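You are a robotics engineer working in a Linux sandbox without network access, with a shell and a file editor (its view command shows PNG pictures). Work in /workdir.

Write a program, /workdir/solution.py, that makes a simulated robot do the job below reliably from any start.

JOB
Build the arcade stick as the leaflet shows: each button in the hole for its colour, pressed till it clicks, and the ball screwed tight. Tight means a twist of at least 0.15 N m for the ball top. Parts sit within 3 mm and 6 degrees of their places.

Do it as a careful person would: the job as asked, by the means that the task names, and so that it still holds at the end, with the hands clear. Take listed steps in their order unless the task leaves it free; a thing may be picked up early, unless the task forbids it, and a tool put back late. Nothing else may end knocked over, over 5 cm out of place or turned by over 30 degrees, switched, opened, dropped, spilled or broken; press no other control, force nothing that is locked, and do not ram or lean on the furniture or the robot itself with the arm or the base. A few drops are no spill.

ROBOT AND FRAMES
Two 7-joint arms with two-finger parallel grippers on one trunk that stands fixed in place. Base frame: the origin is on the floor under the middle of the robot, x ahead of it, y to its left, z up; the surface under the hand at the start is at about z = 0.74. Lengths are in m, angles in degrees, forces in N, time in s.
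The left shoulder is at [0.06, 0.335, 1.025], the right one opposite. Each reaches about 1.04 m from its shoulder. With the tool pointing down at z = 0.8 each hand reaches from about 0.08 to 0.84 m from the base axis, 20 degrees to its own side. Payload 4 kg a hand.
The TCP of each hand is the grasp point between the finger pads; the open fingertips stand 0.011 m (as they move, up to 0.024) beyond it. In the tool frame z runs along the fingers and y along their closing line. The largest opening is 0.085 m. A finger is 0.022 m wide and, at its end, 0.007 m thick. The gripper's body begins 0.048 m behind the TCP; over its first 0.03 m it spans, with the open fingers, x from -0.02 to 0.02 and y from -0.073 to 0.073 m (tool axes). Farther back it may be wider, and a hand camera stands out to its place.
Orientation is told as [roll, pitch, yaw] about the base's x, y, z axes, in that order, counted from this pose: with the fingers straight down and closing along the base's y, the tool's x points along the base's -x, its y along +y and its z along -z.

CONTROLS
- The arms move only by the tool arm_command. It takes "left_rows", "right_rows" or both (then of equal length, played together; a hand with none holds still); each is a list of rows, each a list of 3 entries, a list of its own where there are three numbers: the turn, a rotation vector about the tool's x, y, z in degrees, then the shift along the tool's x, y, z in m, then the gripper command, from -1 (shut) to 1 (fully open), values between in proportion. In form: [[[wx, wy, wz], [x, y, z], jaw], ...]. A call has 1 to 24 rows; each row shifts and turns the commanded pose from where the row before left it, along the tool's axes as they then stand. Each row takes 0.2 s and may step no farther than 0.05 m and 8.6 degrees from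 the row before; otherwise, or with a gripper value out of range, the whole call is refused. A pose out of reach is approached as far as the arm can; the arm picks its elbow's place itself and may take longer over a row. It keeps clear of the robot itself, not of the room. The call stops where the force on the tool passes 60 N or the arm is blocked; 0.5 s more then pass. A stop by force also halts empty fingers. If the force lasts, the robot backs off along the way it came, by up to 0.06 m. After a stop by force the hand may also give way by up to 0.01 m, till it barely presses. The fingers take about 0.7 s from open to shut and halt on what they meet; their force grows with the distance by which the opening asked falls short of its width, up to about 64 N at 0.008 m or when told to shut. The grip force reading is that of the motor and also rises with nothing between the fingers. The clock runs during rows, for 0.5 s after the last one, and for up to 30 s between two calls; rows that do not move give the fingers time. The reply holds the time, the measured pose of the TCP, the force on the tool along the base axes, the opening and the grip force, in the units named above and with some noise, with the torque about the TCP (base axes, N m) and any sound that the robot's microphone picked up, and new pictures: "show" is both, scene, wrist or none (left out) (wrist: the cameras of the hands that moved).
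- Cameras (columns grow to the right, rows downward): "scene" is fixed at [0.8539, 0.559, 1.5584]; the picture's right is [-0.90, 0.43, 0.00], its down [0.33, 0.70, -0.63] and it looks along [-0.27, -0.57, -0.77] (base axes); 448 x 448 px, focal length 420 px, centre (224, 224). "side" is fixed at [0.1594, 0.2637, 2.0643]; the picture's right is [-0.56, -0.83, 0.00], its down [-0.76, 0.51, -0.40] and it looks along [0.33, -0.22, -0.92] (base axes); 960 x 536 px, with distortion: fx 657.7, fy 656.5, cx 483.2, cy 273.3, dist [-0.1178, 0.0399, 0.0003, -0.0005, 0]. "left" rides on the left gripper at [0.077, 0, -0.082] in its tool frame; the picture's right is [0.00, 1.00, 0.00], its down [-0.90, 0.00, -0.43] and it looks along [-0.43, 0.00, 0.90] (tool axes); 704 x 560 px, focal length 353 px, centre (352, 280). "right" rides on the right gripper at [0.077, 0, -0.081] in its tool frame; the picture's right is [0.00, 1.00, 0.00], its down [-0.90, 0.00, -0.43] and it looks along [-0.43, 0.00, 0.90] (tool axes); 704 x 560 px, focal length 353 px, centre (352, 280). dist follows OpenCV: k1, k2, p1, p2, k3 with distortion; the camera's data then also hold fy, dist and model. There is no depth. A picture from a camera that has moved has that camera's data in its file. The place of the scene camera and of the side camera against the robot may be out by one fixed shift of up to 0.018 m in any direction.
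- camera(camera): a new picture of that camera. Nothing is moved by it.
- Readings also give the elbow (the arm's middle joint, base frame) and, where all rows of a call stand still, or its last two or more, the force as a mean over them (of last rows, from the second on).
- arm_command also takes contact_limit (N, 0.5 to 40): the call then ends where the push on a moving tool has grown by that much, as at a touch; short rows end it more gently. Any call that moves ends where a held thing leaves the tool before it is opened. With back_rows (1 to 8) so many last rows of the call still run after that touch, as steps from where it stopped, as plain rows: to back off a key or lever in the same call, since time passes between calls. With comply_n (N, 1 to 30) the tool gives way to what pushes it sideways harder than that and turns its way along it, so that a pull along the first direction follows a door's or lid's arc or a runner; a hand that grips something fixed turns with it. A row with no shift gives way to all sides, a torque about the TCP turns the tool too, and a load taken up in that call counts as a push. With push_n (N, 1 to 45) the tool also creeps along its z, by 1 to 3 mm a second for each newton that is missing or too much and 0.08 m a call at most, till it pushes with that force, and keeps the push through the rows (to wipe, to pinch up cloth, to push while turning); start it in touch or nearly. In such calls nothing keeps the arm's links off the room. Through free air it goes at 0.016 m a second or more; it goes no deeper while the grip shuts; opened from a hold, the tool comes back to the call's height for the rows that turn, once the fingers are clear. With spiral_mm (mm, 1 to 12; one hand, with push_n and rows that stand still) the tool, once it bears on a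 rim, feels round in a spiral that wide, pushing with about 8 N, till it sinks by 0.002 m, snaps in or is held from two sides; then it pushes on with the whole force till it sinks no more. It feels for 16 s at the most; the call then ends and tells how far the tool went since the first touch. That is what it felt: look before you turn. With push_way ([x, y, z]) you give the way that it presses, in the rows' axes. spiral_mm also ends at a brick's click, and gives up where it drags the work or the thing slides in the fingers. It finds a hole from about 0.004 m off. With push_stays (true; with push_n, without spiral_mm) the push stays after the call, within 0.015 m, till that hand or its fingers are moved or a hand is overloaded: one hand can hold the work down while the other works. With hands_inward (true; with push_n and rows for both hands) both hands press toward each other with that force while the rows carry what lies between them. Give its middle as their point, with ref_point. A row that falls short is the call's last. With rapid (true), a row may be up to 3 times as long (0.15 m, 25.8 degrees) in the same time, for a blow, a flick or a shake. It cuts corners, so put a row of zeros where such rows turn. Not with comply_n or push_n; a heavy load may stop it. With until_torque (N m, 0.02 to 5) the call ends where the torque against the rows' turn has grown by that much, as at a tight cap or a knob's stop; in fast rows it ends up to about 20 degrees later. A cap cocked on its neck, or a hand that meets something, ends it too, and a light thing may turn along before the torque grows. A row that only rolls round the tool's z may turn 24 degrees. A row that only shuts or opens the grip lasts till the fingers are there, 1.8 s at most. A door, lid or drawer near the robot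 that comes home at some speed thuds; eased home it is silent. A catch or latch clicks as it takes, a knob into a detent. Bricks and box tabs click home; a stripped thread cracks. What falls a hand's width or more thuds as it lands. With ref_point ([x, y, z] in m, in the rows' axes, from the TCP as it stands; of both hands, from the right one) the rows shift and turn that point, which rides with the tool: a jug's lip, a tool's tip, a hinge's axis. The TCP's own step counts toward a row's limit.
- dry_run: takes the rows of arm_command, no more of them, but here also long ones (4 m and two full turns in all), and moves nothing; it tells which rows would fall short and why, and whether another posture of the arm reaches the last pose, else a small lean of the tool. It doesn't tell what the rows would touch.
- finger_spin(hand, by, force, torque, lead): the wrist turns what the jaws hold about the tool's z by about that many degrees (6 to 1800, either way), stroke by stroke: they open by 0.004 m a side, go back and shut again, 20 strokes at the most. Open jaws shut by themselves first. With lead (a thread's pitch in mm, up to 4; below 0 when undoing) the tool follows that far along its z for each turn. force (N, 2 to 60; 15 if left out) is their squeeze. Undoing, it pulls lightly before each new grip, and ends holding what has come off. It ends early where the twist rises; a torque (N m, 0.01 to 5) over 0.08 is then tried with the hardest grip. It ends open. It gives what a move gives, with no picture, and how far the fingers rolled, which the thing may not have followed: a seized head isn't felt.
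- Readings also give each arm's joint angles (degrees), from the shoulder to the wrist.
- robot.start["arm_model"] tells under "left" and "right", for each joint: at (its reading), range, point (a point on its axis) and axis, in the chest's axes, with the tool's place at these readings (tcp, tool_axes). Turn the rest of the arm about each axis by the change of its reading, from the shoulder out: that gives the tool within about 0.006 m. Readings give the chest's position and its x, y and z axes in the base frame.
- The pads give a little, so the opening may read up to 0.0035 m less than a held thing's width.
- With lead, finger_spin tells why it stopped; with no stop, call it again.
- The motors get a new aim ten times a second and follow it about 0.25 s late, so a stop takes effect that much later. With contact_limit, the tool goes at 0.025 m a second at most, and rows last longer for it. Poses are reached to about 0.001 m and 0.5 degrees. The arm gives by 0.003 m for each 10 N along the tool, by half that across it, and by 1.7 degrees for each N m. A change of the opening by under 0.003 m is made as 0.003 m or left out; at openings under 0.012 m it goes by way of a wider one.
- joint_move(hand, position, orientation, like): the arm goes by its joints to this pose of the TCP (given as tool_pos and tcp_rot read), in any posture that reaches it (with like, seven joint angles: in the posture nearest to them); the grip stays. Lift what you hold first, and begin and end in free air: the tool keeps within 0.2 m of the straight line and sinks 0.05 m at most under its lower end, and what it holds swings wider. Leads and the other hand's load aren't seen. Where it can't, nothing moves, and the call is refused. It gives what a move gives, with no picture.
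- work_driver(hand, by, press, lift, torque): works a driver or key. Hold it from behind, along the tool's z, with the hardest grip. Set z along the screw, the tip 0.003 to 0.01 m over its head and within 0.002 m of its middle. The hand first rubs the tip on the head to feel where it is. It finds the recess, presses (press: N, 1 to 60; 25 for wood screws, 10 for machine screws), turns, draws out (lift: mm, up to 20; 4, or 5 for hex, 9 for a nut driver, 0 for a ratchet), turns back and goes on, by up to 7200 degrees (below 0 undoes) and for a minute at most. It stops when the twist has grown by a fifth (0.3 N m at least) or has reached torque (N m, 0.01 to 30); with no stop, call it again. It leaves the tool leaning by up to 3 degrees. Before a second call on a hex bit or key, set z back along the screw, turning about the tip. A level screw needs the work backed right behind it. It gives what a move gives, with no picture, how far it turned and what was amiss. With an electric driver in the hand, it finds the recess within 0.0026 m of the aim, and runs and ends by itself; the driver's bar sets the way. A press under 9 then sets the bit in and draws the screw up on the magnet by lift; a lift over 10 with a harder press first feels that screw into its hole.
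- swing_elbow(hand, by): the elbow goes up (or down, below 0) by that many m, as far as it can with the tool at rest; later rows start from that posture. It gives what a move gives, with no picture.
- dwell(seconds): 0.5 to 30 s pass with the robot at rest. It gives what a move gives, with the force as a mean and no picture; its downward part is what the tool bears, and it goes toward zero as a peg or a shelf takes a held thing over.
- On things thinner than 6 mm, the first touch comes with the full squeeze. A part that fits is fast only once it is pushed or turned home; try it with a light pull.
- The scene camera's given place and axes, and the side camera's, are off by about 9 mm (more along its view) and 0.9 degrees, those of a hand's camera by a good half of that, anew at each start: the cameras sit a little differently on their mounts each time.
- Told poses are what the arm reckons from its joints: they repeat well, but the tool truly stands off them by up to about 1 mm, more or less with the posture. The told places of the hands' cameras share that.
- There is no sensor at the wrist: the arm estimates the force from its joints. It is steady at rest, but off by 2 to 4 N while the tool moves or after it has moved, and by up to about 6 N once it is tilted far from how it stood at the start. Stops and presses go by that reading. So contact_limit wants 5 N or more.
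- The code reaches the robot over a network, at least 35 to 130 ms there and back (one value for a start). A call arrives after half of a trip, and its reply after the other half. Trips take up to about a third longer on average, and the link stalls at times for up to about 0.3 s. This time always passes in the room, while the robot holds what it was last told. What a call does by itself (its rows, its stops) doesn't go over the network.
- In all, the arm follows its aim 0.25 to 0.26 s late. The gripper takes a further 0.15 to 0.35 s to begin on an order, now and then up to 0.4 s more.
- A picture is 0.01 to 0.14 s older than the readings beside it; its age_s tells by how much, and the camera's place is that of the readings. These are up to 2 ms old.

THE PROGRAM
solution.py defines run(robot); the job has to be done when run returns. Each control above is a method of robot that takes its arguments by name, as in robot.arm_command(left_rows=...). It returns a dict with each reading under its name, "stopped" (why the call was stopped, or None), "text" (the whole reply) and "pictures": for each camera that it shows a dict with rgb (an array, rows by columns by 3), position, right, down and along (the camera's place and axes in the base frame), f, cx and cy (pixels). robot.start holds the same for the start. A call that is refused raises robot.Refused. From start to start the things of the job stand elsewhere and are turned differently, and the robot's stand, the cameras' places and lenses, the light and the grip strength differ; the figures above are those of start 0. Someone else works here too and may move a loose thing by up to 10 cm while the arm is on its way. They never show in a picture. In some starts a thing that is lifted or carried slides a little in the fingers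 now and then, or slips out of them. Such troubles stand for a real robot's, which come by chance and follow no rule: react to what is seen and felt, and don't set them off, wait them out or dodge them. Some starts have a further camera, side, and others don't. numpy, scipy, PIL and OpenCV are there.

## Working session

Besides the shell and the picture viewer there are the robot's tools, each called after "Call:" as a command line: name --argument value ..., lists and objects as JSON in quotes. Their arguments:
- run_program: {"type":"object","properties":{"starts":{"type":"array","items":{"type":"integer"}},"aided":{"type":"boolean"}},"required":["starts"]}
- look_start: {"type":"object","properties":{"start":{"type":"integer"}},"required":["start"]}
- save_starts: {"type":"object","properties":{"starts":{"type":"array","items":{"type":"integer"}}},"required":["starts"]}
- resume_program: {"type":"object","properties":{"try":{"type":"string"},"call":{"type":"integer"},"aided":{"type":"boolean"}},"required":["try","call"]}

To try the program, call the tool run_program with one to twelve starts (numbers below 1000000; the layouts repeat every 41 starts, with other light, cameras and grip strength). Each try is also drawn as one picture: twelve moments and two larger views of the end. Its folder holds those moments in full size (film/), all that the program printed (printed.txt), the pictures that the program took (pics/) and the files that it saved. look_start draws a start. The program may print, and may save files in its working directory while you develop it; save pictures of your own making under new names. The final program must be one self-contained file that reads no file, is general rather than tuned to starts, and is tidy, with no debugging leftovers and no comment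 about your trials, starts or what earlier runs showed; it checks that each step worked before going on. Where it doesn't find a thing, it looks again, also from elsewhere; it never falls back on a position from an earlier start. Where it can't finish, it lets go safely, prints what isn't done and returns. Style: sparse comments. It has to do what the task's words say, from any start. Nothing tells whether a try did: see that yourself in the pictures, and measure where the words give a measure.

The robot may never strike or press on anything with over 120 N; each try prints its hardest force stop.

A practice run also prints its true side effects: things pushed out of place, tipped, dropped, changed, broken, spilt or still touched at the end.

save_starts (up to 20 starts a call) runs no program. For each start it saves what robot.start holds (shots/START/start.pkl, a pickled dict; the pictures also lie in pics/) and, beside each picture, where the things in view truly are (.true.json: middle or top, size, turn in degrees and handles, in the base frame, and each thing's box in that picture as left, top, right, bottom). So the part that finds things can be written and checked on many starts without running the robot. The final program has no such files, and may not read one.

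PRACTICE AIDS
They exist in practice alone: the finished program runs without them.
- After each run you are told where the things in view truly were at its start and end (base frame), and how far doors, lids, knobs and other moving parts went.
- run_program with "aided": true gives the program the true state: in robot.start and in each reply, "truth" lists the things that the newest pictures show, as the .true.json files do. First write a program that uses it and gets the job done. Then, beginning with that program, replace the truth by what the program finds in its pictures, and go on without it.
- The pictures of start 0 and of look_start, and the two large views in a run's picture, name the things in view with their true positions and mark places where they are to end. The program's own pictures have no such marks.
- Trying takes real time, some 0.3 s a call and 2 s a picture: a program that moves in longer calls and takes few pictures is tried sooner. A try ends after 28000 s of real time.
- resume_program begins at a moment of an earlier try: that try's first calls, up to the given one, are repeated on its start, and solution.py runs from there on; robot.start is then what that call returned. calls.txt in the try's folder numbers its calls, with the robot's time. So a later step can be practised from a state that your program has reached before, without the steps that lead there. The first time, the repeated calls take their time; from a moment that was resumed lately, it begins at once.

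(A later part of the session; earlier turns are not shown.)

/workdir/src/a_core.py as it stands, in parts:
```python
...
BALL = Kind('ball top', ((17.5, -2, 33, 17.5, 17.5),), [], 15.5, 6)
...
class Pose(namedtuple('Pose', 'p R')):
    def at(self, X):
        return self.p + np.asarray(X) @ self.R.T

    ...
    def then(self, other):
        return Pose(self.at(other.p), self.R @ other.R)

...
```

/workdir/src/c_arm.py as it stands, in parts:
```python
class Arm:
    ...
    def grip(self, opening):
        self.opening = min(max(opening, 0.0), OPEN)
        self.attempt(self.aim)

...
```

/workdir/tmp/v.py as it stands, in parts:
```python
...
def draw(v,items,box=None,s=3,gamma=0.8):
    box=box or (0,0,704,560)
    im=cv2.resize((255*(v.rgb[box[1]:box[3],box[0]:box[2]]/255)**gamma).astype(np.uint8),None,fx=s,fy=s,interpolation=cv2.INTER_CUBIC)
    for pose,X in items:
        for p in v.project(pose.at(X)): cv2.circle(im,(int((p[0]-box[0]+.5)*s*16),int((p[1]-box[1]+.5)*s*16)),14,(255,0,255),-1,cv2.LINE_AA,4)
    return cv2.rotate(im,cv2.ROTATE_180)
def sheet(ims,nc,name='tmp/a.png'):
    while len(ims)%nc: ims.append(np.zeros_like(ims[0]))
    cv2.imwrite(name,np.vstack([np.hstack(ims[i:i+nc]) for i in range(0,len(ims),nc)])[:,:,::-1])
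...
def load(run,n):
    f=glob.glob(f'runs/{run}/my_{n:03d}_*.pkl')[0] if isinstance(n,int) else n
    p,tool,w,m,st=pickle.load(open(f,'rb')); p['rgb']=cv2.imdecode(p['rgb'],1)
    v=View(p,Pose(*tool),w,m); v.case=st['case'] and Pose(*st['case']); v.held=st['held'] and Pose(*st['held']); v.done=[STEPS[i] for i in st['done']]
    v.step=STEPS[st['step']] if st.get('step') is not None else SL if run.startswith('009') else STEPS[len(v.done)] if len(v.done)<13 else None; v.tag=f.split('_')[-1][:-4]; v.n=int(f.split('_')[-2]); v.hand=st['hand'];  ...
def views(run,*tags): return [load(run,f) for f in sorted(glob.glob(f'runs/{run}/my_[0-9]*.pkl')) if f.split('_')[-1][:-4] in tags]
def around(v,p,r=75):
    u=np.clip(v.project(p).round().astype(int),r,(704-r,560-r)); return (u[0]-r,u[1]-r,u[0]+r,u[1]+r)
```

Call:
run_program --starts '[1,2,4,5,6,8]'

```text
start 1: the program ran to its end; ended at 679 s after 542 calls; force stops 0; side effects: none; picture: runs/014_start1/film.png
truly, at the start (base frame, m): arcade stick middle [0.564, 0.06, 0.785], turned 174.0 degrees; shaft sleeve middle [0.645, 0.405, 0.757], turned 90.0 degrees; dust washer middle [0.645, 0.345, 0.757], turned 90.0 degrees; arcade button middle [0.684, -0.303, 0.758], turned -158.0 degrees; arcade button middle [0.608, -0.233, 0.758], turned -26.0 degrees; arcade button middle [0.67, -0.188, 0.758], turned -30.0 degrees; arcade button middle [0.55, -0.24, 0.758], turned 90.0 degrees; arcade button middle [0.549, -0.326, 0.758], turned 41.0 degrees; arcade button middle [0.612, -0.305, 0.758], turned -138.0 degrees; arcade button middle [0.615, -0.175, 0.758], turned 90.0 degrees; arcade button middle [0.68, -0.24, 0.758], turned 90.0 degrees; small arcade button middle [0.565, 0.408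, 0.758], turned 90.0 degrees; small arcade button middle [0.565, 0.352, 0.758], turned 90.0 degrees; ball top middle [0.663, 0.267, 0.76], turned 126.0 degrees; bottom letter boxes door middle [0.547, -0.556, 1.07], turned to 0.0 degrees (shut 0.0, open 105.0); button tray middle [0.615, -0.24, 0.744], turned -90.0 degrees
truly, at the end (base frame, m): arcade stick middle [0.564, 0.06, 0.785], turned 174.0 degrees; shaft sleeve middle [0.653, 0.063, 0.808], turned 61.0 degrees; dust washer middle [0.653, 0.062, 0.796], turned 65.0 degrees; arcade button middle [0.568, 0.055, 0.791], turned -123.0 degrees; arcade button middle [0.533, 0.044, 0.791], turned 2.0 degrees; arcade button middle [0.575, 0.094, 0.791], turned -24.0 degrees; arcade button middle [0.541, 0.083, 0.791], turned 90.0 degrees; arcade button middle [0.498, 0.048, 0.791], turned 82.0 degrees; arcade button middle [0.462, 0.057, 0.791], turned -97.0 degrees; arcade button middle [0.505, 0.086, 0.791], turned 87.0 degrees; arcade button middle [0.47, 0.096, 0.791], turned 127.0 degrees; small arcade button middle [0.674, -0.026, 0.791], turned 52.0 degrees; small arcade button middle [0.635, -0.022, 0.791], turned 56.0 degrees; ball top middle [0.653, 0.063, 0.838], turned 81.0 degrees; bottom letter boxes door middle [0.547, -0.556, 1.07], turned to 0.0 degrees (shut 0.0, open 105.0); network plug middle [0.566, -0.388, 0.746], turned 90.0 degrees
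truly, parts that move: bottom letter boxes door turns from 0 (shut) to 105 (open) degrees: 0 at the start, 0 to 0 on the way, 0 at the end

start 2: the program ran to its end; ended at 695 s after 552 calls; force stops 0; side effects: none; picture: runs/014_start2/film.png
truly, at the start (base frame, m): arcade stick middle [0.747, -0.005, 0.785], turned -90.0 degrees; shaft sleeve middle [0.745, 0.355, 0.757], turned 90.0 degrees; dust washer middle [0.745, 0.295, 0.757], turned 90.0 degrees; arcade button middle [0.776, -0.354, 0.758], turned 38.0 degrees; arcade button middle [0.65, -0.225, 0.758], turned 90.0 degrees; arcade button middle [0.77, -0.206, 0.758], turned -166.0 degrees; arcade button middle [0.65, -0.29, 0.758], turned 90.0 degrees; arcade button middle [0.65, -0.355, 0.758], turned 90.0 degrees; arcade button middle [0.715, -0.29, 0.758], turned 90.0 degrees; arcade button middle [0.707, -0.215, 0.758], turned 11.0 degrees; arcade button middle [0.793, -0.269, 0.758], turned 108.0 degrees; small arcade button middle [0.665, 0.358, 0.758], turned 90.0 degrees; small arcade button middle [0.696, 0.29, 0.758], turned -167.0 degrees; ball top middle [0.661, 0.216, 0.761], turned 111.0 degrees; lever parts tray middle [0.705, 0.3, 0.75], turned -90.0 degrees; bottom letter boxes door middle [0.647, -0.606, 1.07], turned to 0.0 degrees (shut 0.0, open 105.0)
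truly, at the end (base frame, m): arcade stick middle [0.747, -0.005, 0.785], turned -90.0 degrees; shaft sleeve middle [0.736, 0.083, 0.808], turned 67.0 degrees; dust washer middle [0.735, 0.084, 0.796], turned 72.0 degrees; arcade button middle [0.726, -0.066, 0.791], turned 14.0 degrees; arcade button middle [0.765, -0.034, 0.791], turned 83.0 degrees; arcade button middle [0.765, -0.07, 0.791], turned 167.0 degrees; arcade button middle [0.759, -0.106, 0.791], turned 54.0 degrees; arcade button middle [0.712, 0.003, 0.791], turned 122.0 degrees; arcade button middle [0.726, -0.03, 0.791], turned 86.0 degrees; arcade button middle [0.751, -0.001, 0.791], turned 29.0 degrees; arcade button middle [0.72, -0.102, 0.791], turned 70.0 degrees; small arcade button middle [0.821, 0.113, 0.791], turned 69.0 degrees; small arcade button middle [0.821, 0.073, 0.791], turned 176.0 degrees; ball top middle [0.735, 0.083, 0.838], turned 75.0 degrees; bottom letter boxes door middle [0.647, -0.606, 1.07], turned to 0.0 degrees (shut 0.0, open 105.0); network plug middle [0.666, -0.438, 0.746], turned 90.0 degrees
truly, parts that move: bottom letter boxes door turns from 0 (shut) to 105 (open) degrees: 0 at the start, 0 to 0 on the way, 0 at the end

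start 4: the program ran to its end; ended at 729 s after 546 calls; force stops 0; side effects: none; picture: runs/014_start4/film.png
truly, at the start (base frame, m): arcade stick middle [0.637, 0.116, 0.785], turned -98.0 degrees; shaft sleeve middle [0.664, 0.457, 0.757], turned 87.0 degrees; dust washer middle [0.661, 0.397, 0.757], turned 87.0 degrees; arcade button middle [0.655, -0.265, 0.758], turned 64.0 degrees; arcade button middle [0.55, -0.125, 0.758], turned 90.0 degrees; arcade button middle [0.68, -0.125, 0.758], turned 90.0 degrees; arcade button middle [0.566, -0.195, 0.758], turned -80.0 degrees; arcade button middle [0.585, -0.275, 0.758], turned 92.0 degrees; arcade button middle [0.615, -0.19, 0.758], turned 90.0 degrees; arcade button middle [0.615, -0.125, 0.758], turned 90.0 degrees; arcade button middle [0.68, -0.19, 0.758], turned 90.0 degrees; small arcade button middle [0.584, 0.464, 0.758], turned 87.0 degrees; small arcade button middle [0.668, 0.342, 0.758], turned 96.0 degrees; ball top middle [0.583, 0.407, 0.76], turned 61.0 degrees; button tray middle [0.615, -0.19, 0.744], turned -90.0 degrees; network plug middle [0.566, -0.338, 0.746], turned 90.0 degrees
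truly, at the end (base frame, m): arcade stick middle [0.637, 0.116, 0.785], turned -98.0 degrees; shaft sleeve middle [0.637, 0.204, 0.808], turned 69.0 degrees; dust washer middle [0.637, 0.204, 0.796], turned 69.0 degrees; arcade button middle [0.641, 0.119, 0.791], turned 97.0 degrees; arcade button middle [0.597, 0.023, 0.791], turned 16.0 degrees; arcade button middle [0.603, 0.128, 0.791], turned 111.0 degrees; arcade button middle [0.635, 0.014, 0.791], turned -146.0 degrees; arcade button middle [0.646, 0.049, 0.791], turned 45.0 degrees; arcade button middle [0.612, 0.094, 0.791], turned 80.0 degrees; arcade button middle [0.608, 0.058, 0.791], turned 35.0 degrees; arcade button middle [0.651, 0.084, 0.791], turned 69.0 degrees; small arcade button middle [0.726, 0.223, 0.791], turned 63.0 degrees; small arcade button middle [0.721, 0.183, 0.791], turned 84.0 degrees; ball top middle [0.637, 0.204, 0.838], turned 20.0 degrees; bottom letter boxes door middle [0.547, -0.506, 1.07], turned to 0.0 degrees (shut 0.0, open 105.0); network plug middle [0.566, -0.338, 0.746], turned 90.0 degrees
truly, parts that move: bottom letter boxes door turns from 0 (shut) to 105 (open) degrees: 0 at the start, 0 to 0 on the way, 0 at the end

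start 5: the program ran to its end; ended at 587 s after 501 calls; force stops 0; side effects: none; picture: runs/014_start5/film.png
truly, at the start (base frame, m): arcade stick middle [0.676, 0.102, 0.785], turned -87.0 degrees; shaft sleeve middle [0.665, 0.458, 0.757], turned 94.0 degrees; dust washer middle [0.669, 0.398, 0.757], turned 94.0 degrees; arcade button middle [0.684, -0.214, 0.758], turned 86.0 degrees; arcade button middle [0.6, -0.125, 0.758], turned 90.0 degrees; arcade button middle [0.734, -0.107, 0.758], turned -42.0 degrees; arcade button middle [0.66, -0.275, 0.758], turned 149.0 degrees; arcade button middle [0.619, -0.179, 0.758], turned 131.0 degrees; arcade button middle [0.745, -0.243, 0.758], turned -88.0 degrees; arcade button middle [0.665, -0.125, 0.758], turned 90.0 degrees; arcade button middle [0.73, -0.19, 0.758], turned 90.0 degrees; small arcade button middle [0.585, 0.455, 0.758], turned 94.0 degrees; small arcade button middle [0.61, 0.411, 0.758], turned 94.0 degrees; ball top middle [0.625, 0.315, 0.761], turned 38.0 degrees; bottom letter boxes door middle [0.597, -0.506, 1.07], turned to 0.0 degrees (shut 0.0, open 105.0); lever parts tray middle [0.628, 0.4, 0.75], turned -86.0 degrees
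truly, at the end (base frame, m): arcade stick middle [0.676, 0.102, 0.785], turned -87.0 degrees; shaft sleeve middle [0.659, 0.189, 0.808], turned 73.0 degrees; dust washer middle [0.659, 0.189, 0.796], turned 76.0 degrees; arcade button middle [0.68, 0.106, 0.791], turned 112.0 degrees; arcade button middle [0.696, 0.074, 0.791], turned 71.0 degrees; arcade button middle [0.698, 0.038, 0.791], turned -79.0 degrees; arcade button middle [0.694, 0.002, 0.791], turned 115.0 degrees; arcade button middle [0.641, 0.108, 0.791], turned 152.0 degrees; arcade button middle [0.657, 0.076, 0.791], turned -87.0 degrees; arcade button middle [0.659, 0.04, 0.791], turned 52.0 degrees; arcade button middle [0.655, 0.003, 0.791], turned 46.0 degrees; small arcade button middle [0.743, 0.224, 0.791], turned 72.0 degrees; small arcade button middle [0.746, 0.184, 0.791], turned 80.0 degrees; ball top middle [0.597, 0.146, 0.812], turned 91.0 degrees; bottom letter boxes door middle [0.597, -0.506, 1.07], turned to 0.0 degrees (shut 0.0, open 105.0); network plug middle [0.616, -0.338, 0.746], turned 90.0 degrees
truly, parts that move: bottom letter boxes door turns from 0 (shut) to 105 (open) degrees: 0 at the start, 0 to 0 on the way, 0 at the end

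start 6: the program ran to its end; ended at 697 s after 547 calls; force stops 0; side effects: none; picture: runs/014_start6/film.png
truly, at the start (base frame, m): arcade stick middle [0.58, 0.115, 0.785], turned -93.0 degrees; shaft sleeve middle [0.642, 0.454, 0.757], turned 88.0 degrees; dust washer middle [0.64, 0.394, 0.757], turned 88.0 degrees; arcade button middle [0.684, -0.237, 0.758], turned -2.0 degrees; arcade button middle [0.618, -0.264, 0.758], turned 54.0 degrees; arcade button middle [0.565, -0.137, 0.758], turned 169.0 degrees; arcade button middle [0.55, -0.19, 0.758], turned 90.0 degrees; arcade button middle [0.55, -0.255, 0.758], turned 90.0 degrees; arcade button middle [0.615, -0.19, 0.758], turned 90.0 degrees; arcade button middle [0.615, -0.125, 0.758], turned 90.0 degrees; arcade button middle [0.68, -0.19, 0.758], turned 90.0 degrees; small arcade button middle [0.562, 0.46, 0.758], turned 88.0 degrees; small arcade button middle [0.655, 0.336, 0.758], turned 5.0 degrees; ball top middle [0.578, 0.341, 0.76], turned 88.0 degrees; bottom letter boxes door middle [0.547, -0.506, 1.07], turned to 0.0 degrees (shut 0.0, open 105.0); network plug middle [0.566, -0.338, 0.746], turned 90.0 degrees
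truly, at the end (base frame, m): arcade stick middle [0.579, 0.115, 0.785], turned -93.0 degrees; shaft sleeve middle [0.572, 0.204, 0.808], turned 67.0 degrees; dust washer middle [0.572, 0.203, 0.796], turned 68.0 degrees; arcade button middle [0.555, 0.056, 0.791], turned -13.0 degrees; arcade button middle [0.596, 0.086, 0.791], turned 30.0 degrees; arcade button middle [0.565, -0.137, 0.758], turned 169.0 degrees; arcade button middle [0.586, 0.014, 0.791], turned 26.0 degrees; arcade button middle [0.594, 0.05, 0.791], turned 42.0 degrees; arcade button middle [0.557, 0.092, 0.791], turned 117.0 degrees; arcade button middle [0.584, 0.119, 0.791], turned 111.0 degrees; arcade button middle [0.548, 0.02, 0.791], turned 43.0 degrees; small arcade button middle [0.659, 0.23, 0.791], turned 64.0 degrees; small arcade button middle [0.657, 0.19, 0.791], turned -9.0 degrees; ball top middle [0.572, 0.204, 0.838], turned 57.0 degrees; bottom letter boxes door middle [0.547, -0.506, 1.07], turned to 0.0 degrees (shut 0.0, open 105.0); network plug middle [0.566, -0.338, 0.746], turned 90.0 degrees
truly, parts that move: bottom letter boxes door turns from 0 (shut) to 105 (open) degrees: 0 at the start, 0 to 0 on the way, 0 at the end
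Not done: button green 4

start 8: the program ran to its end; ended at 705 s after 547 calls; force stops 0; side effects: none; picture: runs/014_start8/film.png
truly, at the start (base frame, m): arcade stick middle [0.646, 0.067, 0.785], turned 147.0 degrees; shaft sleeve middle [0.686, 0.408, 0.757], turned 88.0 degrees; dust washer middle [0.684, 0.348, 0.757], turned 88.0 degrees; arcade button middle [0.665, -0.305, 0.758], turned 90.0 degrees; arcade button middle [0.6, -0.175, 0.758], turned 90.0 degrees; arcade button middle [0.715, -0.176, 0.758], turned 73.0 degrees; arcade button middle [0.6, -0.24, 0.758], turned 90.0 degrees; arcade button middle [0.6, -0.305, 0.758], turned 90.0 degrees; arcade button middle [0.728, -0.293, 0.758], turned 70.0 degrees; arcade button middle [0.668, -0.241, 0.758], turned 17.0 degrees; arcade button middle [0.73, -0.24, 0.758], turned 90.0 degrees; small arcade button middle [0.606, 0.413, 0.758], turned 88.0 degrees; small arcade button middle [0.707, 0.289, 0.758], turned 26.0 degrees; ball top middle [0.638, 0.292, 0.76], turned 92.0 degrees; lever parts tray middle [0.644, 0.354, 0.75], turned -92.0 degrees; button tray middle [0.665, -0.24, 0.744], turned -90.0 degrees
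truly, at the end (base frame, m): arcade stick middle [0.646, 0.067, 0.785], turned 147.0 degrees; shaft sleeve middle [0.726, 0.03, 0.808], turned 77.0 degrees; dust washer middle [0.725, 0.03, 0.796], turned 66.0 degrees; arcade button middle [0.647, 0.062, 0.791], turned 114.0 degrees; arcade button middle [0.612, 0.068, 0.791], turned 109.0 degrees; arcade button middle [0.672, 0.092, 0.791], turned 97.0 degrees; arcade button middle [0.555, 0.112, 0.791], turned 91.0 degrees; arcade button middle [0.582, 0.088, 0.791], turned 111.0 degrees; arcade button middle [0.636, 0.098, 0.791], turned 89.0 degrees; arcade button middle [0.606, 0.118, 0.791], turned 37.0 degrees; arcade button middle [0.579, 0.143, 0.791], turned 104.0 degrees; small arcade button middle [0.705, -0.059, 0.791], turned 50.0 degrees; small arcade button middle [0.671, -0.037, 0.791], turned -2.0 degrees; ball top middle [0.726, 0.029, 0.838], turned 43.0 degrees; bottom letter boxes door middle [0.597, -0.556, 1.07], turned to 0.0 degrees (shut 0.0, open 105.0); network plug middle [0.616, -0.388, 0.746], turned 90.0 degrees
truly, parts that move: bottom letter boxes door turns from 0 (shut) to 105 (open) degrees: 0 at the start, 0 to 0 on the way, 0 at the end
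```

```bash
cd /workdir; for r in runs/014_*; do echo $r; grep "TROUBLE" $r/my_log.txt | sort | uniq -c; done
```

```text
runs/014_start1
runs/014_start2
runs/014_start4
runs/014_start5
      1 TROUBLE it is not between the fingers
runs/014_start6
      3 TROUBLE it was not found within reach
runs/014_start8
      1 TROUBLE it is not between the fingers
```

```bash
cd /workdir
grep -B14 -A14 TROUBLE runs/014_start5/my_log.txt | cut -c1-220 | tail -60; echo ======; grep -B10 -A8 TROUBLE runs/014_start8/my_log.txt | cut -c1-220; echo =====; grep -A10 "STEP button green 4" runs/014_start6/my_log.txt | head -12 | cut -c1-220
```

```text
  held [-0.03 -0.15  0.18] [-0.00 -1.60] 0.70
  err [ 0.14 -0.05 -0.34] [-0.06  0.05 -0.64] [0.04 0.05 0.16]
  in True lowest -13.63 foot -13.58 [ 0.35 -0.40  3.94] [-0.1, 0.5, 1.0]
 look 11 placed
  track [-0.12 -0.29  0.08] 0.99
  placed [ 0.33 -0.09  1.37] 0.29 0.75 []
  press 0 [0.05 0.33 1.77] [[-2, 1, 6, 1.7], [-3, 1, 11, 1.6], [-4, 1, 16, 1.5], [-8, 2, 22, 0.8]] [' snap']
STEP small button orange 9 t 64.70 call 53
 look 12 survey
  seen sle/bla(0.662,0.459)1.90 dus/bla(0.666,0.399)1.78 bal/red(0.622,0.316)1.38 sma/ora(0.607,0.413)1.36
  plan 0.01 0 28.09 7.64
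 look 13 pre
  near [ 0.12 -0.79 -0.00] 1.52
  grip 0.02 0.00 [0.2, -0.3, 0.6]
TROUBLE it is not between the fingers
 look 14 case
case [0.6736 0.1033 0.7947] -86.43 1.00
STEP small button orange 9 t 83.70 call 67
 look 15 survey
  seen dus/bla(0.666,0.398)1.89 sle/bla(0.662,0.459)1.88 bal/red(0.624,0.315)1.40 sma/ora(0.567,0.346)1.35
  plan 0.02 0 21.28 7.67
 look 16 pre
  near [ 0.49 -0.17 -0.00] 1.42
  grip 0.03 22.20 [-0.3, 0.4, 1.2]
 look 17 high
  held [0.01 0.15 0.06] [0.00 0.29] 0.77
  track [ 1.15 -0.47  0.35] 0.97
 look 18 low
  held [-0.02  0.01 -0.47] [0.00 0.24] 0.85
======
 look 20 calib
 look 21 calib
calib [0.6471 0.0675 0.7950] 147.16 0.89 [-0.49 -1.26  2.47] [ 0.17 -0.21  0.49] [-1.0686  0.1672  1.0849] 1.00
STEP button blue 0 t 121.40 call 103
 look 22 survey
  seen but/gre(0.602,-0.305)1.54 but/blu(0.671,-0.241)1.40 but/yel(0.733,-0.240)1.34 but/blu(0.668,-0.306)1.34 but/yel(0.602,-0.174)1.33 but/red(0.731,-0.293)1.24 but/gre(0.718,-0.175)1.23 but/red(0.601,-0.240)1.14
  plan 0.48 4 -11.22 14.01
 look 23 pre
  near [-0.73 -0.28 -0.00] 1.28
  grip 0.03 0.10 [-0.4, -1.8, 0.5]
TROUBLE it is not between the fingers
 look 24 case
case [0.6469 0.0673 0.7950] 147.16 1.00
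STEP button blue 0 t 137.40 call 116
 look 25 survey
  seen but/gre(0.602,-0.306)1.56 but/blu(0.667,-0.305)1.40 but/yel(0.733,-0.240)1.32 but/yel(0.602,-0.174)1.29 but/blu(0.667,-0.182)1.29 but/gre(0.718,-0.175)1.23 but/red(0.731,-0.293)1.23 but/red(0.601,-0.240)1.15
  plan 0.48 4 -17.21 14.01
 look 26 pre
  near [ 0.62  0.10 -0.00] 1.29
=====
STEP button green 4 t 283.00 call 250
 look 48 survey
  seen but/blu(0.686,-0.237)1.51 but/yel(0.682,-0.190)1.44 but/red(0.617,-0.189)1.30
 look 49 survey
  seen but/yel(0.681,-0.190)1.48 but/blu(0.686,-0.237)1.32
 look 50 survey
  seen but/yel(0.681,-0.190)1.45 but/red(0.618,-0.190)1.43 but/blu(0.685,-0.238)1.38
 look 51 survey
  seen but/yel(0.682,-0.189)1.44 but/blu(0.686,-0.236)1.43 but/red(0.617,-0.189)1.37
TROUBLE it was not found within reach
 look 52 case
--
```

```bash
cd /workdir && for r in 1 2 4; do echo == $r; grep "^  in \|^  press\|^  placed" runs/014_start$r/my_log.txt | cut -c1-200; done | head -70
```

```text
== 1
  in True lowest -11.10 foot -11.53 [-0.04  0.11  6.38] [-0.4, 0.3, 0.7]
  placed [ 0.08 -0.30  1.34] 0.57 0.89 []
  press 4 [ 0.0178 -0.5497  1.1031] [[-1, 0, 5, 1.0], [-3, 1, 11, 0.9], [-4, 3, 17, 0.8], [-5, 2, 22, 0.6], [-4, 2, 27, 0.5], [-6, 3, 31, -0.3]] [' snap']
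  in True lowest -11.81 foot -12.04 [ 0.26 -0.27  5.75] [0.9, 1.3, 0.3]
  placed [-0.37 -0.12  1.50] 0.73 0.97 []
  press 0 [ 0.9081 -0.1020  1.1837] [[-2, 1, 6, 1.1], [-3, 2, 12, 1.0], [-4, 3, 18, 0.9], [-4, 3, 24, 0.8], [-6, 4, 29, -0.2]] [' snap']
  in True lowest -13.93 foot -13.85 [ 0.09 -0.24  3.57] [1.9, 0.8, 0.8]
  placed [-0.23  0.14  1.56] 1.10 0.86 []
  press 0 [-0.15  0.14  0.46] [[-2, -2, 6, 0.4], [-3, -3, 13, 0.2], [-4, -4, 20, 0.1], [-5, -4, 24, -0.7]] [' snap']
  in True lowest -11.45 foot -11.94 [ 0.45 -0.26  5.33] [1.1, 1.3, -0.1]
  placed [0.02 0.15 1.27] 0.58 0.88 []
  press 0 [0.3432 0.6635 0.7554] [[-2, -1, 6, 0.6], [-3, -3, 14, 0.5], [-4, -3, 21, 0.4], [-4, -4, 27, -0.6]] [' snap']
  in True lowest -12.44 foot -11.39 [0.20 0.43 5.67] [0.9, 1.4, 0.3]
  placed [-0.33  0.10  1.58] 0.94 0.90 []
  press 0 [0.3630 0.2785 0.7253] [[-2, -1, 8, 0.6], [-3, -4, 15, 0.4], [-5, -4, 22, -0.7]] [' snap']
  in True lowest -10.59 foot -10.10 [0.36 0.21 6.72] [1.6, 1.1, 1.9]
  placed [-0.06  0.09  1.75] 0.89 0.85 []
  press 0 [-0.1380  0.3860  0.7564] [[-2, -2, 8, 0.6], [-3, -3, 15, 0.4], [-5, -4, 22, -0.5]] [' snap']
  in True lowest -8.42 foot -7.68 [-0.31 -0.25  9.42] [1.7, 0.7, 1.0]
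  placed [-0.2772 -0.0570  0.8172] 0.70 0.86 []
  press 0 [0.63 0.17 0.01] [[-2, -2, 6, -0.1], [-3, -3, 12, -0.3], [-4, -4, 18, -1.1]] [' snap']
  in True lowest -9.24 foot -8.88 [ 0.59 -0.20  7.80] [0.1, -0.8, 1.1]
  placed [-0.15 -0.06  1.33] 0.72 0.87 []
  press 0 [0.21 0.23 0.08] [[-2, -2, 7, -0.0], [-3, -3, 14, -0.1], [-4, -3, 20, -0.2], [-4, -4, 26, -0.3], [-6, -6, 32, -1.2]] [' snap']
  in True lowest -8.42 foot -7.68 [0.05 0.01 9.33] [1.1, 0.7, -0.2]
  placed [-0.25 -0.01  1.68] 0.72 0.90 []
  press 0 [0.20 0.48 0.45] [[0, -1, 6, 0.3], [-2, -2, 14, 0.2], [-3, -3, 20, 0.2], [-4, -4, 27, 0.1], [-6, -6, 34, -0.9]] [' snap']
  in True lowest -8.49 foot -7.66 [-0.18 -0.42  9.33] [-0.3, 0.4, 1.1]
  placed [ 0.2072 -0.2783  0.9995] 0.63 0.91 []
  press 0 [0.48 0.43 0.38] [[-2, -2, 8, 0.2], [-4, -3, 14, -0.9]] [' snap']
  in False lowest 2.00 foot 1.01 [-0.17  0.03  1.20] [-0.3, 1.9, 0.0]
  in True lowest 5.00 foot 5.33 [ 0.15 -0.15  5.57] [0.5, 0.8, 0.4]
  in True lowest 29.00 foot 29.78 [ 0.69 -0.09  3.00] [1.6, -1.5, 3.0]
== 2
  in True lowest -11.35 foot -10.68 [-0.02  0.29  6.54] [-0.4, 1.6, -2.5]
  placed [0.02 0.26 1.84] 0.22 0.84 []
  press 20 [ 0.67 -0.06  2.49] [[-2, 0, 5, 2.3], [-2, 1, 10, 2.2], [-5, 1, 14, 2.1], [-6, 2, 19, 1.9], [-5, 2, 23, 0.9]] [' snap']
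  in True lowest -10.70 foot -10.53 [ 0.29 -0.06  7.04] [-1.6, -0.7, -0.1]
  placed [ 0.0007 -0.1865  0.7889] 1.31 0.92 []
  press 24 [ 0.94 -0.19  2.72] [[-1, 0, 4, 2.6], [-2, 1, 9, 2.5], [-6, 2, 15, 2.4], [-3, 2, 19, 2.4], [-6, 3, 24, 2.0], [-5, 2, 26, 2.0], [-9, 3, 30, 1.1]] [' snap']
  in True lowest -12.18 foot -11.43 [ 1.45 -0.61  5.76] [2.5, 0.7, 1.7]
  placed [0.14 0.18 1.40] 1.39 0.86 []
  press 16 [0.06 0.28 1.33] [[-2, -1, 5, 1.2], [-2, -1, 10, 1.1], [-5, -2, 15, 1.0], [-5, -3, 20, 0.9], [-6, -3, 25, 0.8], [-7, -4, 29, -0.1]] [' snap']
  in True lowest -11.34 foot -11.05 [-0.23  0.31  6.30] [0.0, 0.6, 1.4]
  placed [ 0.03 -0.21  1.73] 1.00 0.80 []
  press 16 [0.64 0.08 1.38] [[-3, -2, 6, 1.3], [-3, -2, 10, 1.2], [-5, -3, 16, 1.1], [-6, -3, 20, 1.0], [-6, -2, 24, 0.2]] [' snap']
  in True lowest -6.82 foot -6.46 [ 0.08  0.19 10.88] [-0.1, 1.4, 1.0]
  placed [-0.11  0.22  1.46] 1.42 0.79 []
  press 12 [0.5070 0.1286 1.1757] [[-1, 0, 5, 1.1], [-2, -1, 10, 1.0], [-5, -2, 16, 0.9], [-4, -2, 20, 0.9], [-5, -2, 25, 0.8], [-7, -3, 30, 0.7], [-7, -3, 33, -0.3]] [' snap']
  in True lowest -11.63 foot -11.44 [0.30 0.02 6.08] [0.9, 0.9, 1.0]
  placed [0.10 0.04 2.01] 1.83 0.75 []
  press 8 [ 0.28 -0.37  1.28] [[-2, 0, 5, 1.2], [-2, 0, 10, 1.1], [-4, -1, 16, 1.0], [-5, -2, 21, 0.8], [-9, -2, 26, -0.2]] [' snap']
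  in True lowest -12.57 foot -11.49 [ 0.85 -0.44  5.39] [1.9, -0.6, 2.3]
  placed [-0.06  0.06  1.63] 0.83 0.75 []
  press 8 [0.14 0.15 1.27] [[-2, -1, 5, 1.2], [-3, -1, 11, 1.1], [-4, -2, 16, 1.0], [-6, -3, 20, -0.3]] [' snap']
  in True lowest -6.23 foot -4.85 [ 0.61  0.37 12.37] [2.2, -0.1, -0.4]
  placed [ 0.13 -0.16  1.79] 1.28 0.73 []
  press 8 [-0.28  0.14  1.48] [[-2, -1, 6, 1.4], [-3, -1, 11, 1.3], [-4, -2, 16, 1.2], [-4, -2, 21, 1.1], [-6, -4, 26, -0.0]] [' snap']
  in True lowest -14.36 foot -13.28 [ 0.54 -0.48  4.04] [0.5, 0.1, 0.5]
  placed [ 0.18 -0.24  1.60] 0.76 0.66 []
  press 4 [-0.3195  0.1160  1.1828] [[-1, 0, 5, 1.2], [-4, -2, 11, 1.1], [-4, -2, 16, 1.0], [-5, -2, 22, 1.0], [-6, -2, 27, 0.8], [-6, -2, 32, 0.2]] [' snap']
  in True lowest -7.70 foot -8.04 [ 0.29 -0.03  9.15] [1.4, 0.1, -0.3]
  placed [-0.09 -0.23  2.13] 0.57 0.67 []
  press 0 [0.15 0.04 1.26] [[-1, 1, 5, 1.2], [-3, 0, 11, 1.1], [-6, -3, 16, -0.1]] [' snap']
  in True lowest 2.00 foot 1.45 [-0.51  0.11  1.64] [-2.2, 2.2, -1.5]
  in True lowest 5.72 foot 4.97 [-0.09 -0.57  5.22] [-1.9, 1.5, -2.0]
  in False lowest 29.00 foot 36.35 [ 0.27 -0.10  9.73] [-0.9, 0.6, -0.5]
== 4
  in True lowest -12.99 foot -13.03 [ 0.32 -0.15  4.61] [0.1, 0.1, -0.9]
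```

```bash
cd /workdir && grep -A40 "STEP ball" runs/014_start5/my_log.txt | cut -c1-200; echo; grep -A14 "STEP ball" runs/014_start2/my_log.txt | cut -c1-200; for r in 1 2 4 6 8; do grep "  stroke " runs/014_start$r/my_log.txt | awk '{printf "%s:%d ", substr($2,1,1), $3} END {print ""}'; done; python - <<'E'
import json
for s in range(40):
    for t in json.load(open(f'shots/{s}/pics/000_scene.true.json'))['things']:
        if t['name']=='ball top': print(s,t['tilt'],t['size'],t['foot_top_z'],end=' | ')
E
```

```text
STEP ball top red None t 544.70 call 466
 look 85 survey
  seen bal/red(0.624,0.316)1.33
  plan 0.00 0 18.10 6.38
 look 86 pre
  near [ 0.42  0.22 -0.01] 1.56
  grip 0.03 18.50 [1.0, -0.8, -0.2]
 look 87 high
  held [ 0.12 -0.08 -0.18] [-0.00  0.00] 0.73
  track [-0.47 -0.12  0.12] 1.00
 look 88 low
  held [ 0.12  0.02 -0.18] [0.00 0.00] 0.68
  track [ 0.10  0.17 -0.13] 1.00
 look 89 in
  held [-0.06  0.16 -1.36] [-0.00  0.00] 0.59
  err [-0.26 -0.56 -0.24] [-0.56 -0.16 -0.14] [-0.20 -0.45  0.36]
  in False lowest 29.00 foot 34.00 [-0.19 -0.27  7.30] [0.9, -0.9, 1.6]
  strokes 15 0
  stroke False 15.20 [0.03, 0.08, 0.05] [0.1000 0.2000 1.1000] 38.60 [0.41 1.01 0.00] []
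  stroke False 13.40 [-0.15, 0.14, 0.13] [0.30 0.90 3.20] 34.10 [-0.24  0.35  0.00] []

STEP ball top red None t 510.30 call 457
 look 80 survey
  seen bal/red(0.662,0.215)1.71
  plan 0.48 4 8.70 -0.52
 look 81 pre
  near [-0.54  0.12 -0.00] 1.38
  grip 0.03 27.50 [-2.4, 2.4, -1.3]
 look 82 high
  held [0.0049 0.1105 0.8245] [0.00 0.00] 0.41
  track [-0.12 -0.18  0.17] 1.00
 look 83 low
  held [ 0.02 -0.05  0.39] [0.00 0.00] 0.40
  track [0.00 0.00 0.01] 1.00
 look 84 in
  held [ 0.02 -0.11 -0.19] [ 0.00 -0.00] 0.46
T:105 T:105 T:105 T:105 T:105 T:105 T:105 T:105 T:105 T:105 T:105 T:104 T:105 F:90 F:3 F:3 
T:105 T:105 T:104 T:105 F:61 T:105 T:105 T:104 T:105 T:105 T:105 T:104 T:105 T:105 F:24 F:15 F:1 
T:105 T:105 T:105 T:105 T:105 T:105 T:105 T:105 T:105 T:105 T:105 T:105 T:105 F:74 F:8 F:16 
T:105 T:104 T:105 T:105 T:105 T:105 T:104 T:104 T:104 T:104 F:96 T:104 T:104 F:87 F:6 F:5 
T:105 T:105 T:105 T:105 T:105 T:105 T:105 T:104 T:105 T:105 T:105 T:105 T:105 F:82 F:15 F:1 
0 0 [0.035, 0.035, 0.033] [0.744, 0.777] | 1 0 [0.035, 0.035, 0.033] [0.744, 0.777] | 2 2 [0.035, 0.035, 0.033] [0.743, 0.778] | 3 1 [0.035, 0.035, 0.033] [0.744, 0.778] | 4 0 [0.035, 0.035, 0.033] [0.744, 0.777] | 5 4 [0.035, 0.035, 0.033] [0.743, 0.779] | 6 0 [0.035, 0.035, 0.033] [0.744, 0.777] | 7 0 [0.035, 0.035, 0.033] [0.744, 0.777] | 8 0 [0.035, 0.035, 0.033] [0.744, 0.777] | 9 0 [0.035, 0.035, 0.033] [0.744, 0.777] | 10 0 [0.035, 0.035, 0.033] [0.744, 0.777] | 11 0 [0.035, 0.035, 0.033] [0.744, 0.777] | 12 0 [0.035, 0.035, 0.033] [0.744, 0.777] | 13 0 [0.035, 0.035, 0.033] [0.744, 0.777] | 14 3 [0.035, 0.035, 0.033] [0.743, 0.778] | 15 0 [0.035, 0.035, 0.033] [0.744, 0.777] | 16 0 [0.035, 0.035, 0.033] [0.744, 0.777] | 17 0 [0.035, 0.035, 0.033] [0.744, 0.777] | 18 7 [0.035, 0.035, 0.033] [0.743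, 0.78] | 19 0 [0.035, 0.035, 0.033] [0.744, 0.777] | 20 0 [0.035, 0.035, 0.033] [0.744, 0.777] | 21 4 [0.035, 0.035, 0.033] [0.743, 0.779] | 22 0 [0.035, 0.035, 0.033] [0.744, 0.777] | 23 0 [0.035, 0.035, 0.033] [0.744, 0.777] | 24 0 [0.035, 0.035, 0.033] [0.744, 0.777] | 25 0 [0.035, 0.035, 0.033] [0.744, 0.777] | 26 0 [0.035, 0.035, 0.033] [0.744, 0.777] | 27 0 [0.035, 0.035, 0.033] [0.744, 0.777] | 28 0 [0.035, 0.035, 0.033] [0.744, 0.777] | 29 0 [0.035, 0.035, 0.033] [0.744, 0.777] | 30 0 [0.035, 0.035, 0.033] [0.744, 0.777] | 31 0 [0.035, 0.035, 0.033] [0.744, 0.777] | 32 5 [0.035, 0.035, 0.033] [0.743, 0.78] | 33 0 [0.035, 0.035, 0.033] [0.744, 0.777] | 34 4 [0.035, 0.035, 0.033] [0.743, 0.779] | 35 0 [0.035, 0.035, 0.033] [0.744, 0.777] | 36 0 [0.035, 0.035, 0.033] [0.744, 0.777] | 37 0 [0.035, 0.035, 0.033] [0.744, 0.777] | 38 0 [0.035, 0.035, 0.033] [0.744, 0.777] | 39 0 [0.035, 0.035, 0.033] [0.744, 0.777] | 
```

```bash
cd /workdir && cat > tmp/s5.py <<'E'
exec(open('tmp/v.py').read())
ims=[]
v=load('014_start6',48); ims.append(draw(v,[],None,1,0.8))
v=load('014_start6',49); ims.append(draw(v,[],None,1,0.8))
sheet(ims,2,'tmp/b.png')
ims=[]
for run in ('014_start5','014_start2'):
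  vs=[v for v in views(run,'pre','high','low','in') if v.step.kind is BALL]
  for v in vs[:4]:
    p=v.tool.then(v.held).p if v.held else v.tool.at([0,0,0.12])
    ims.append(draw(v,[],around(v,p,80),s=3,gamma=0.7))
sheet(ims,4)
E
python tmp/s5.py
```

```text
(no output)
```

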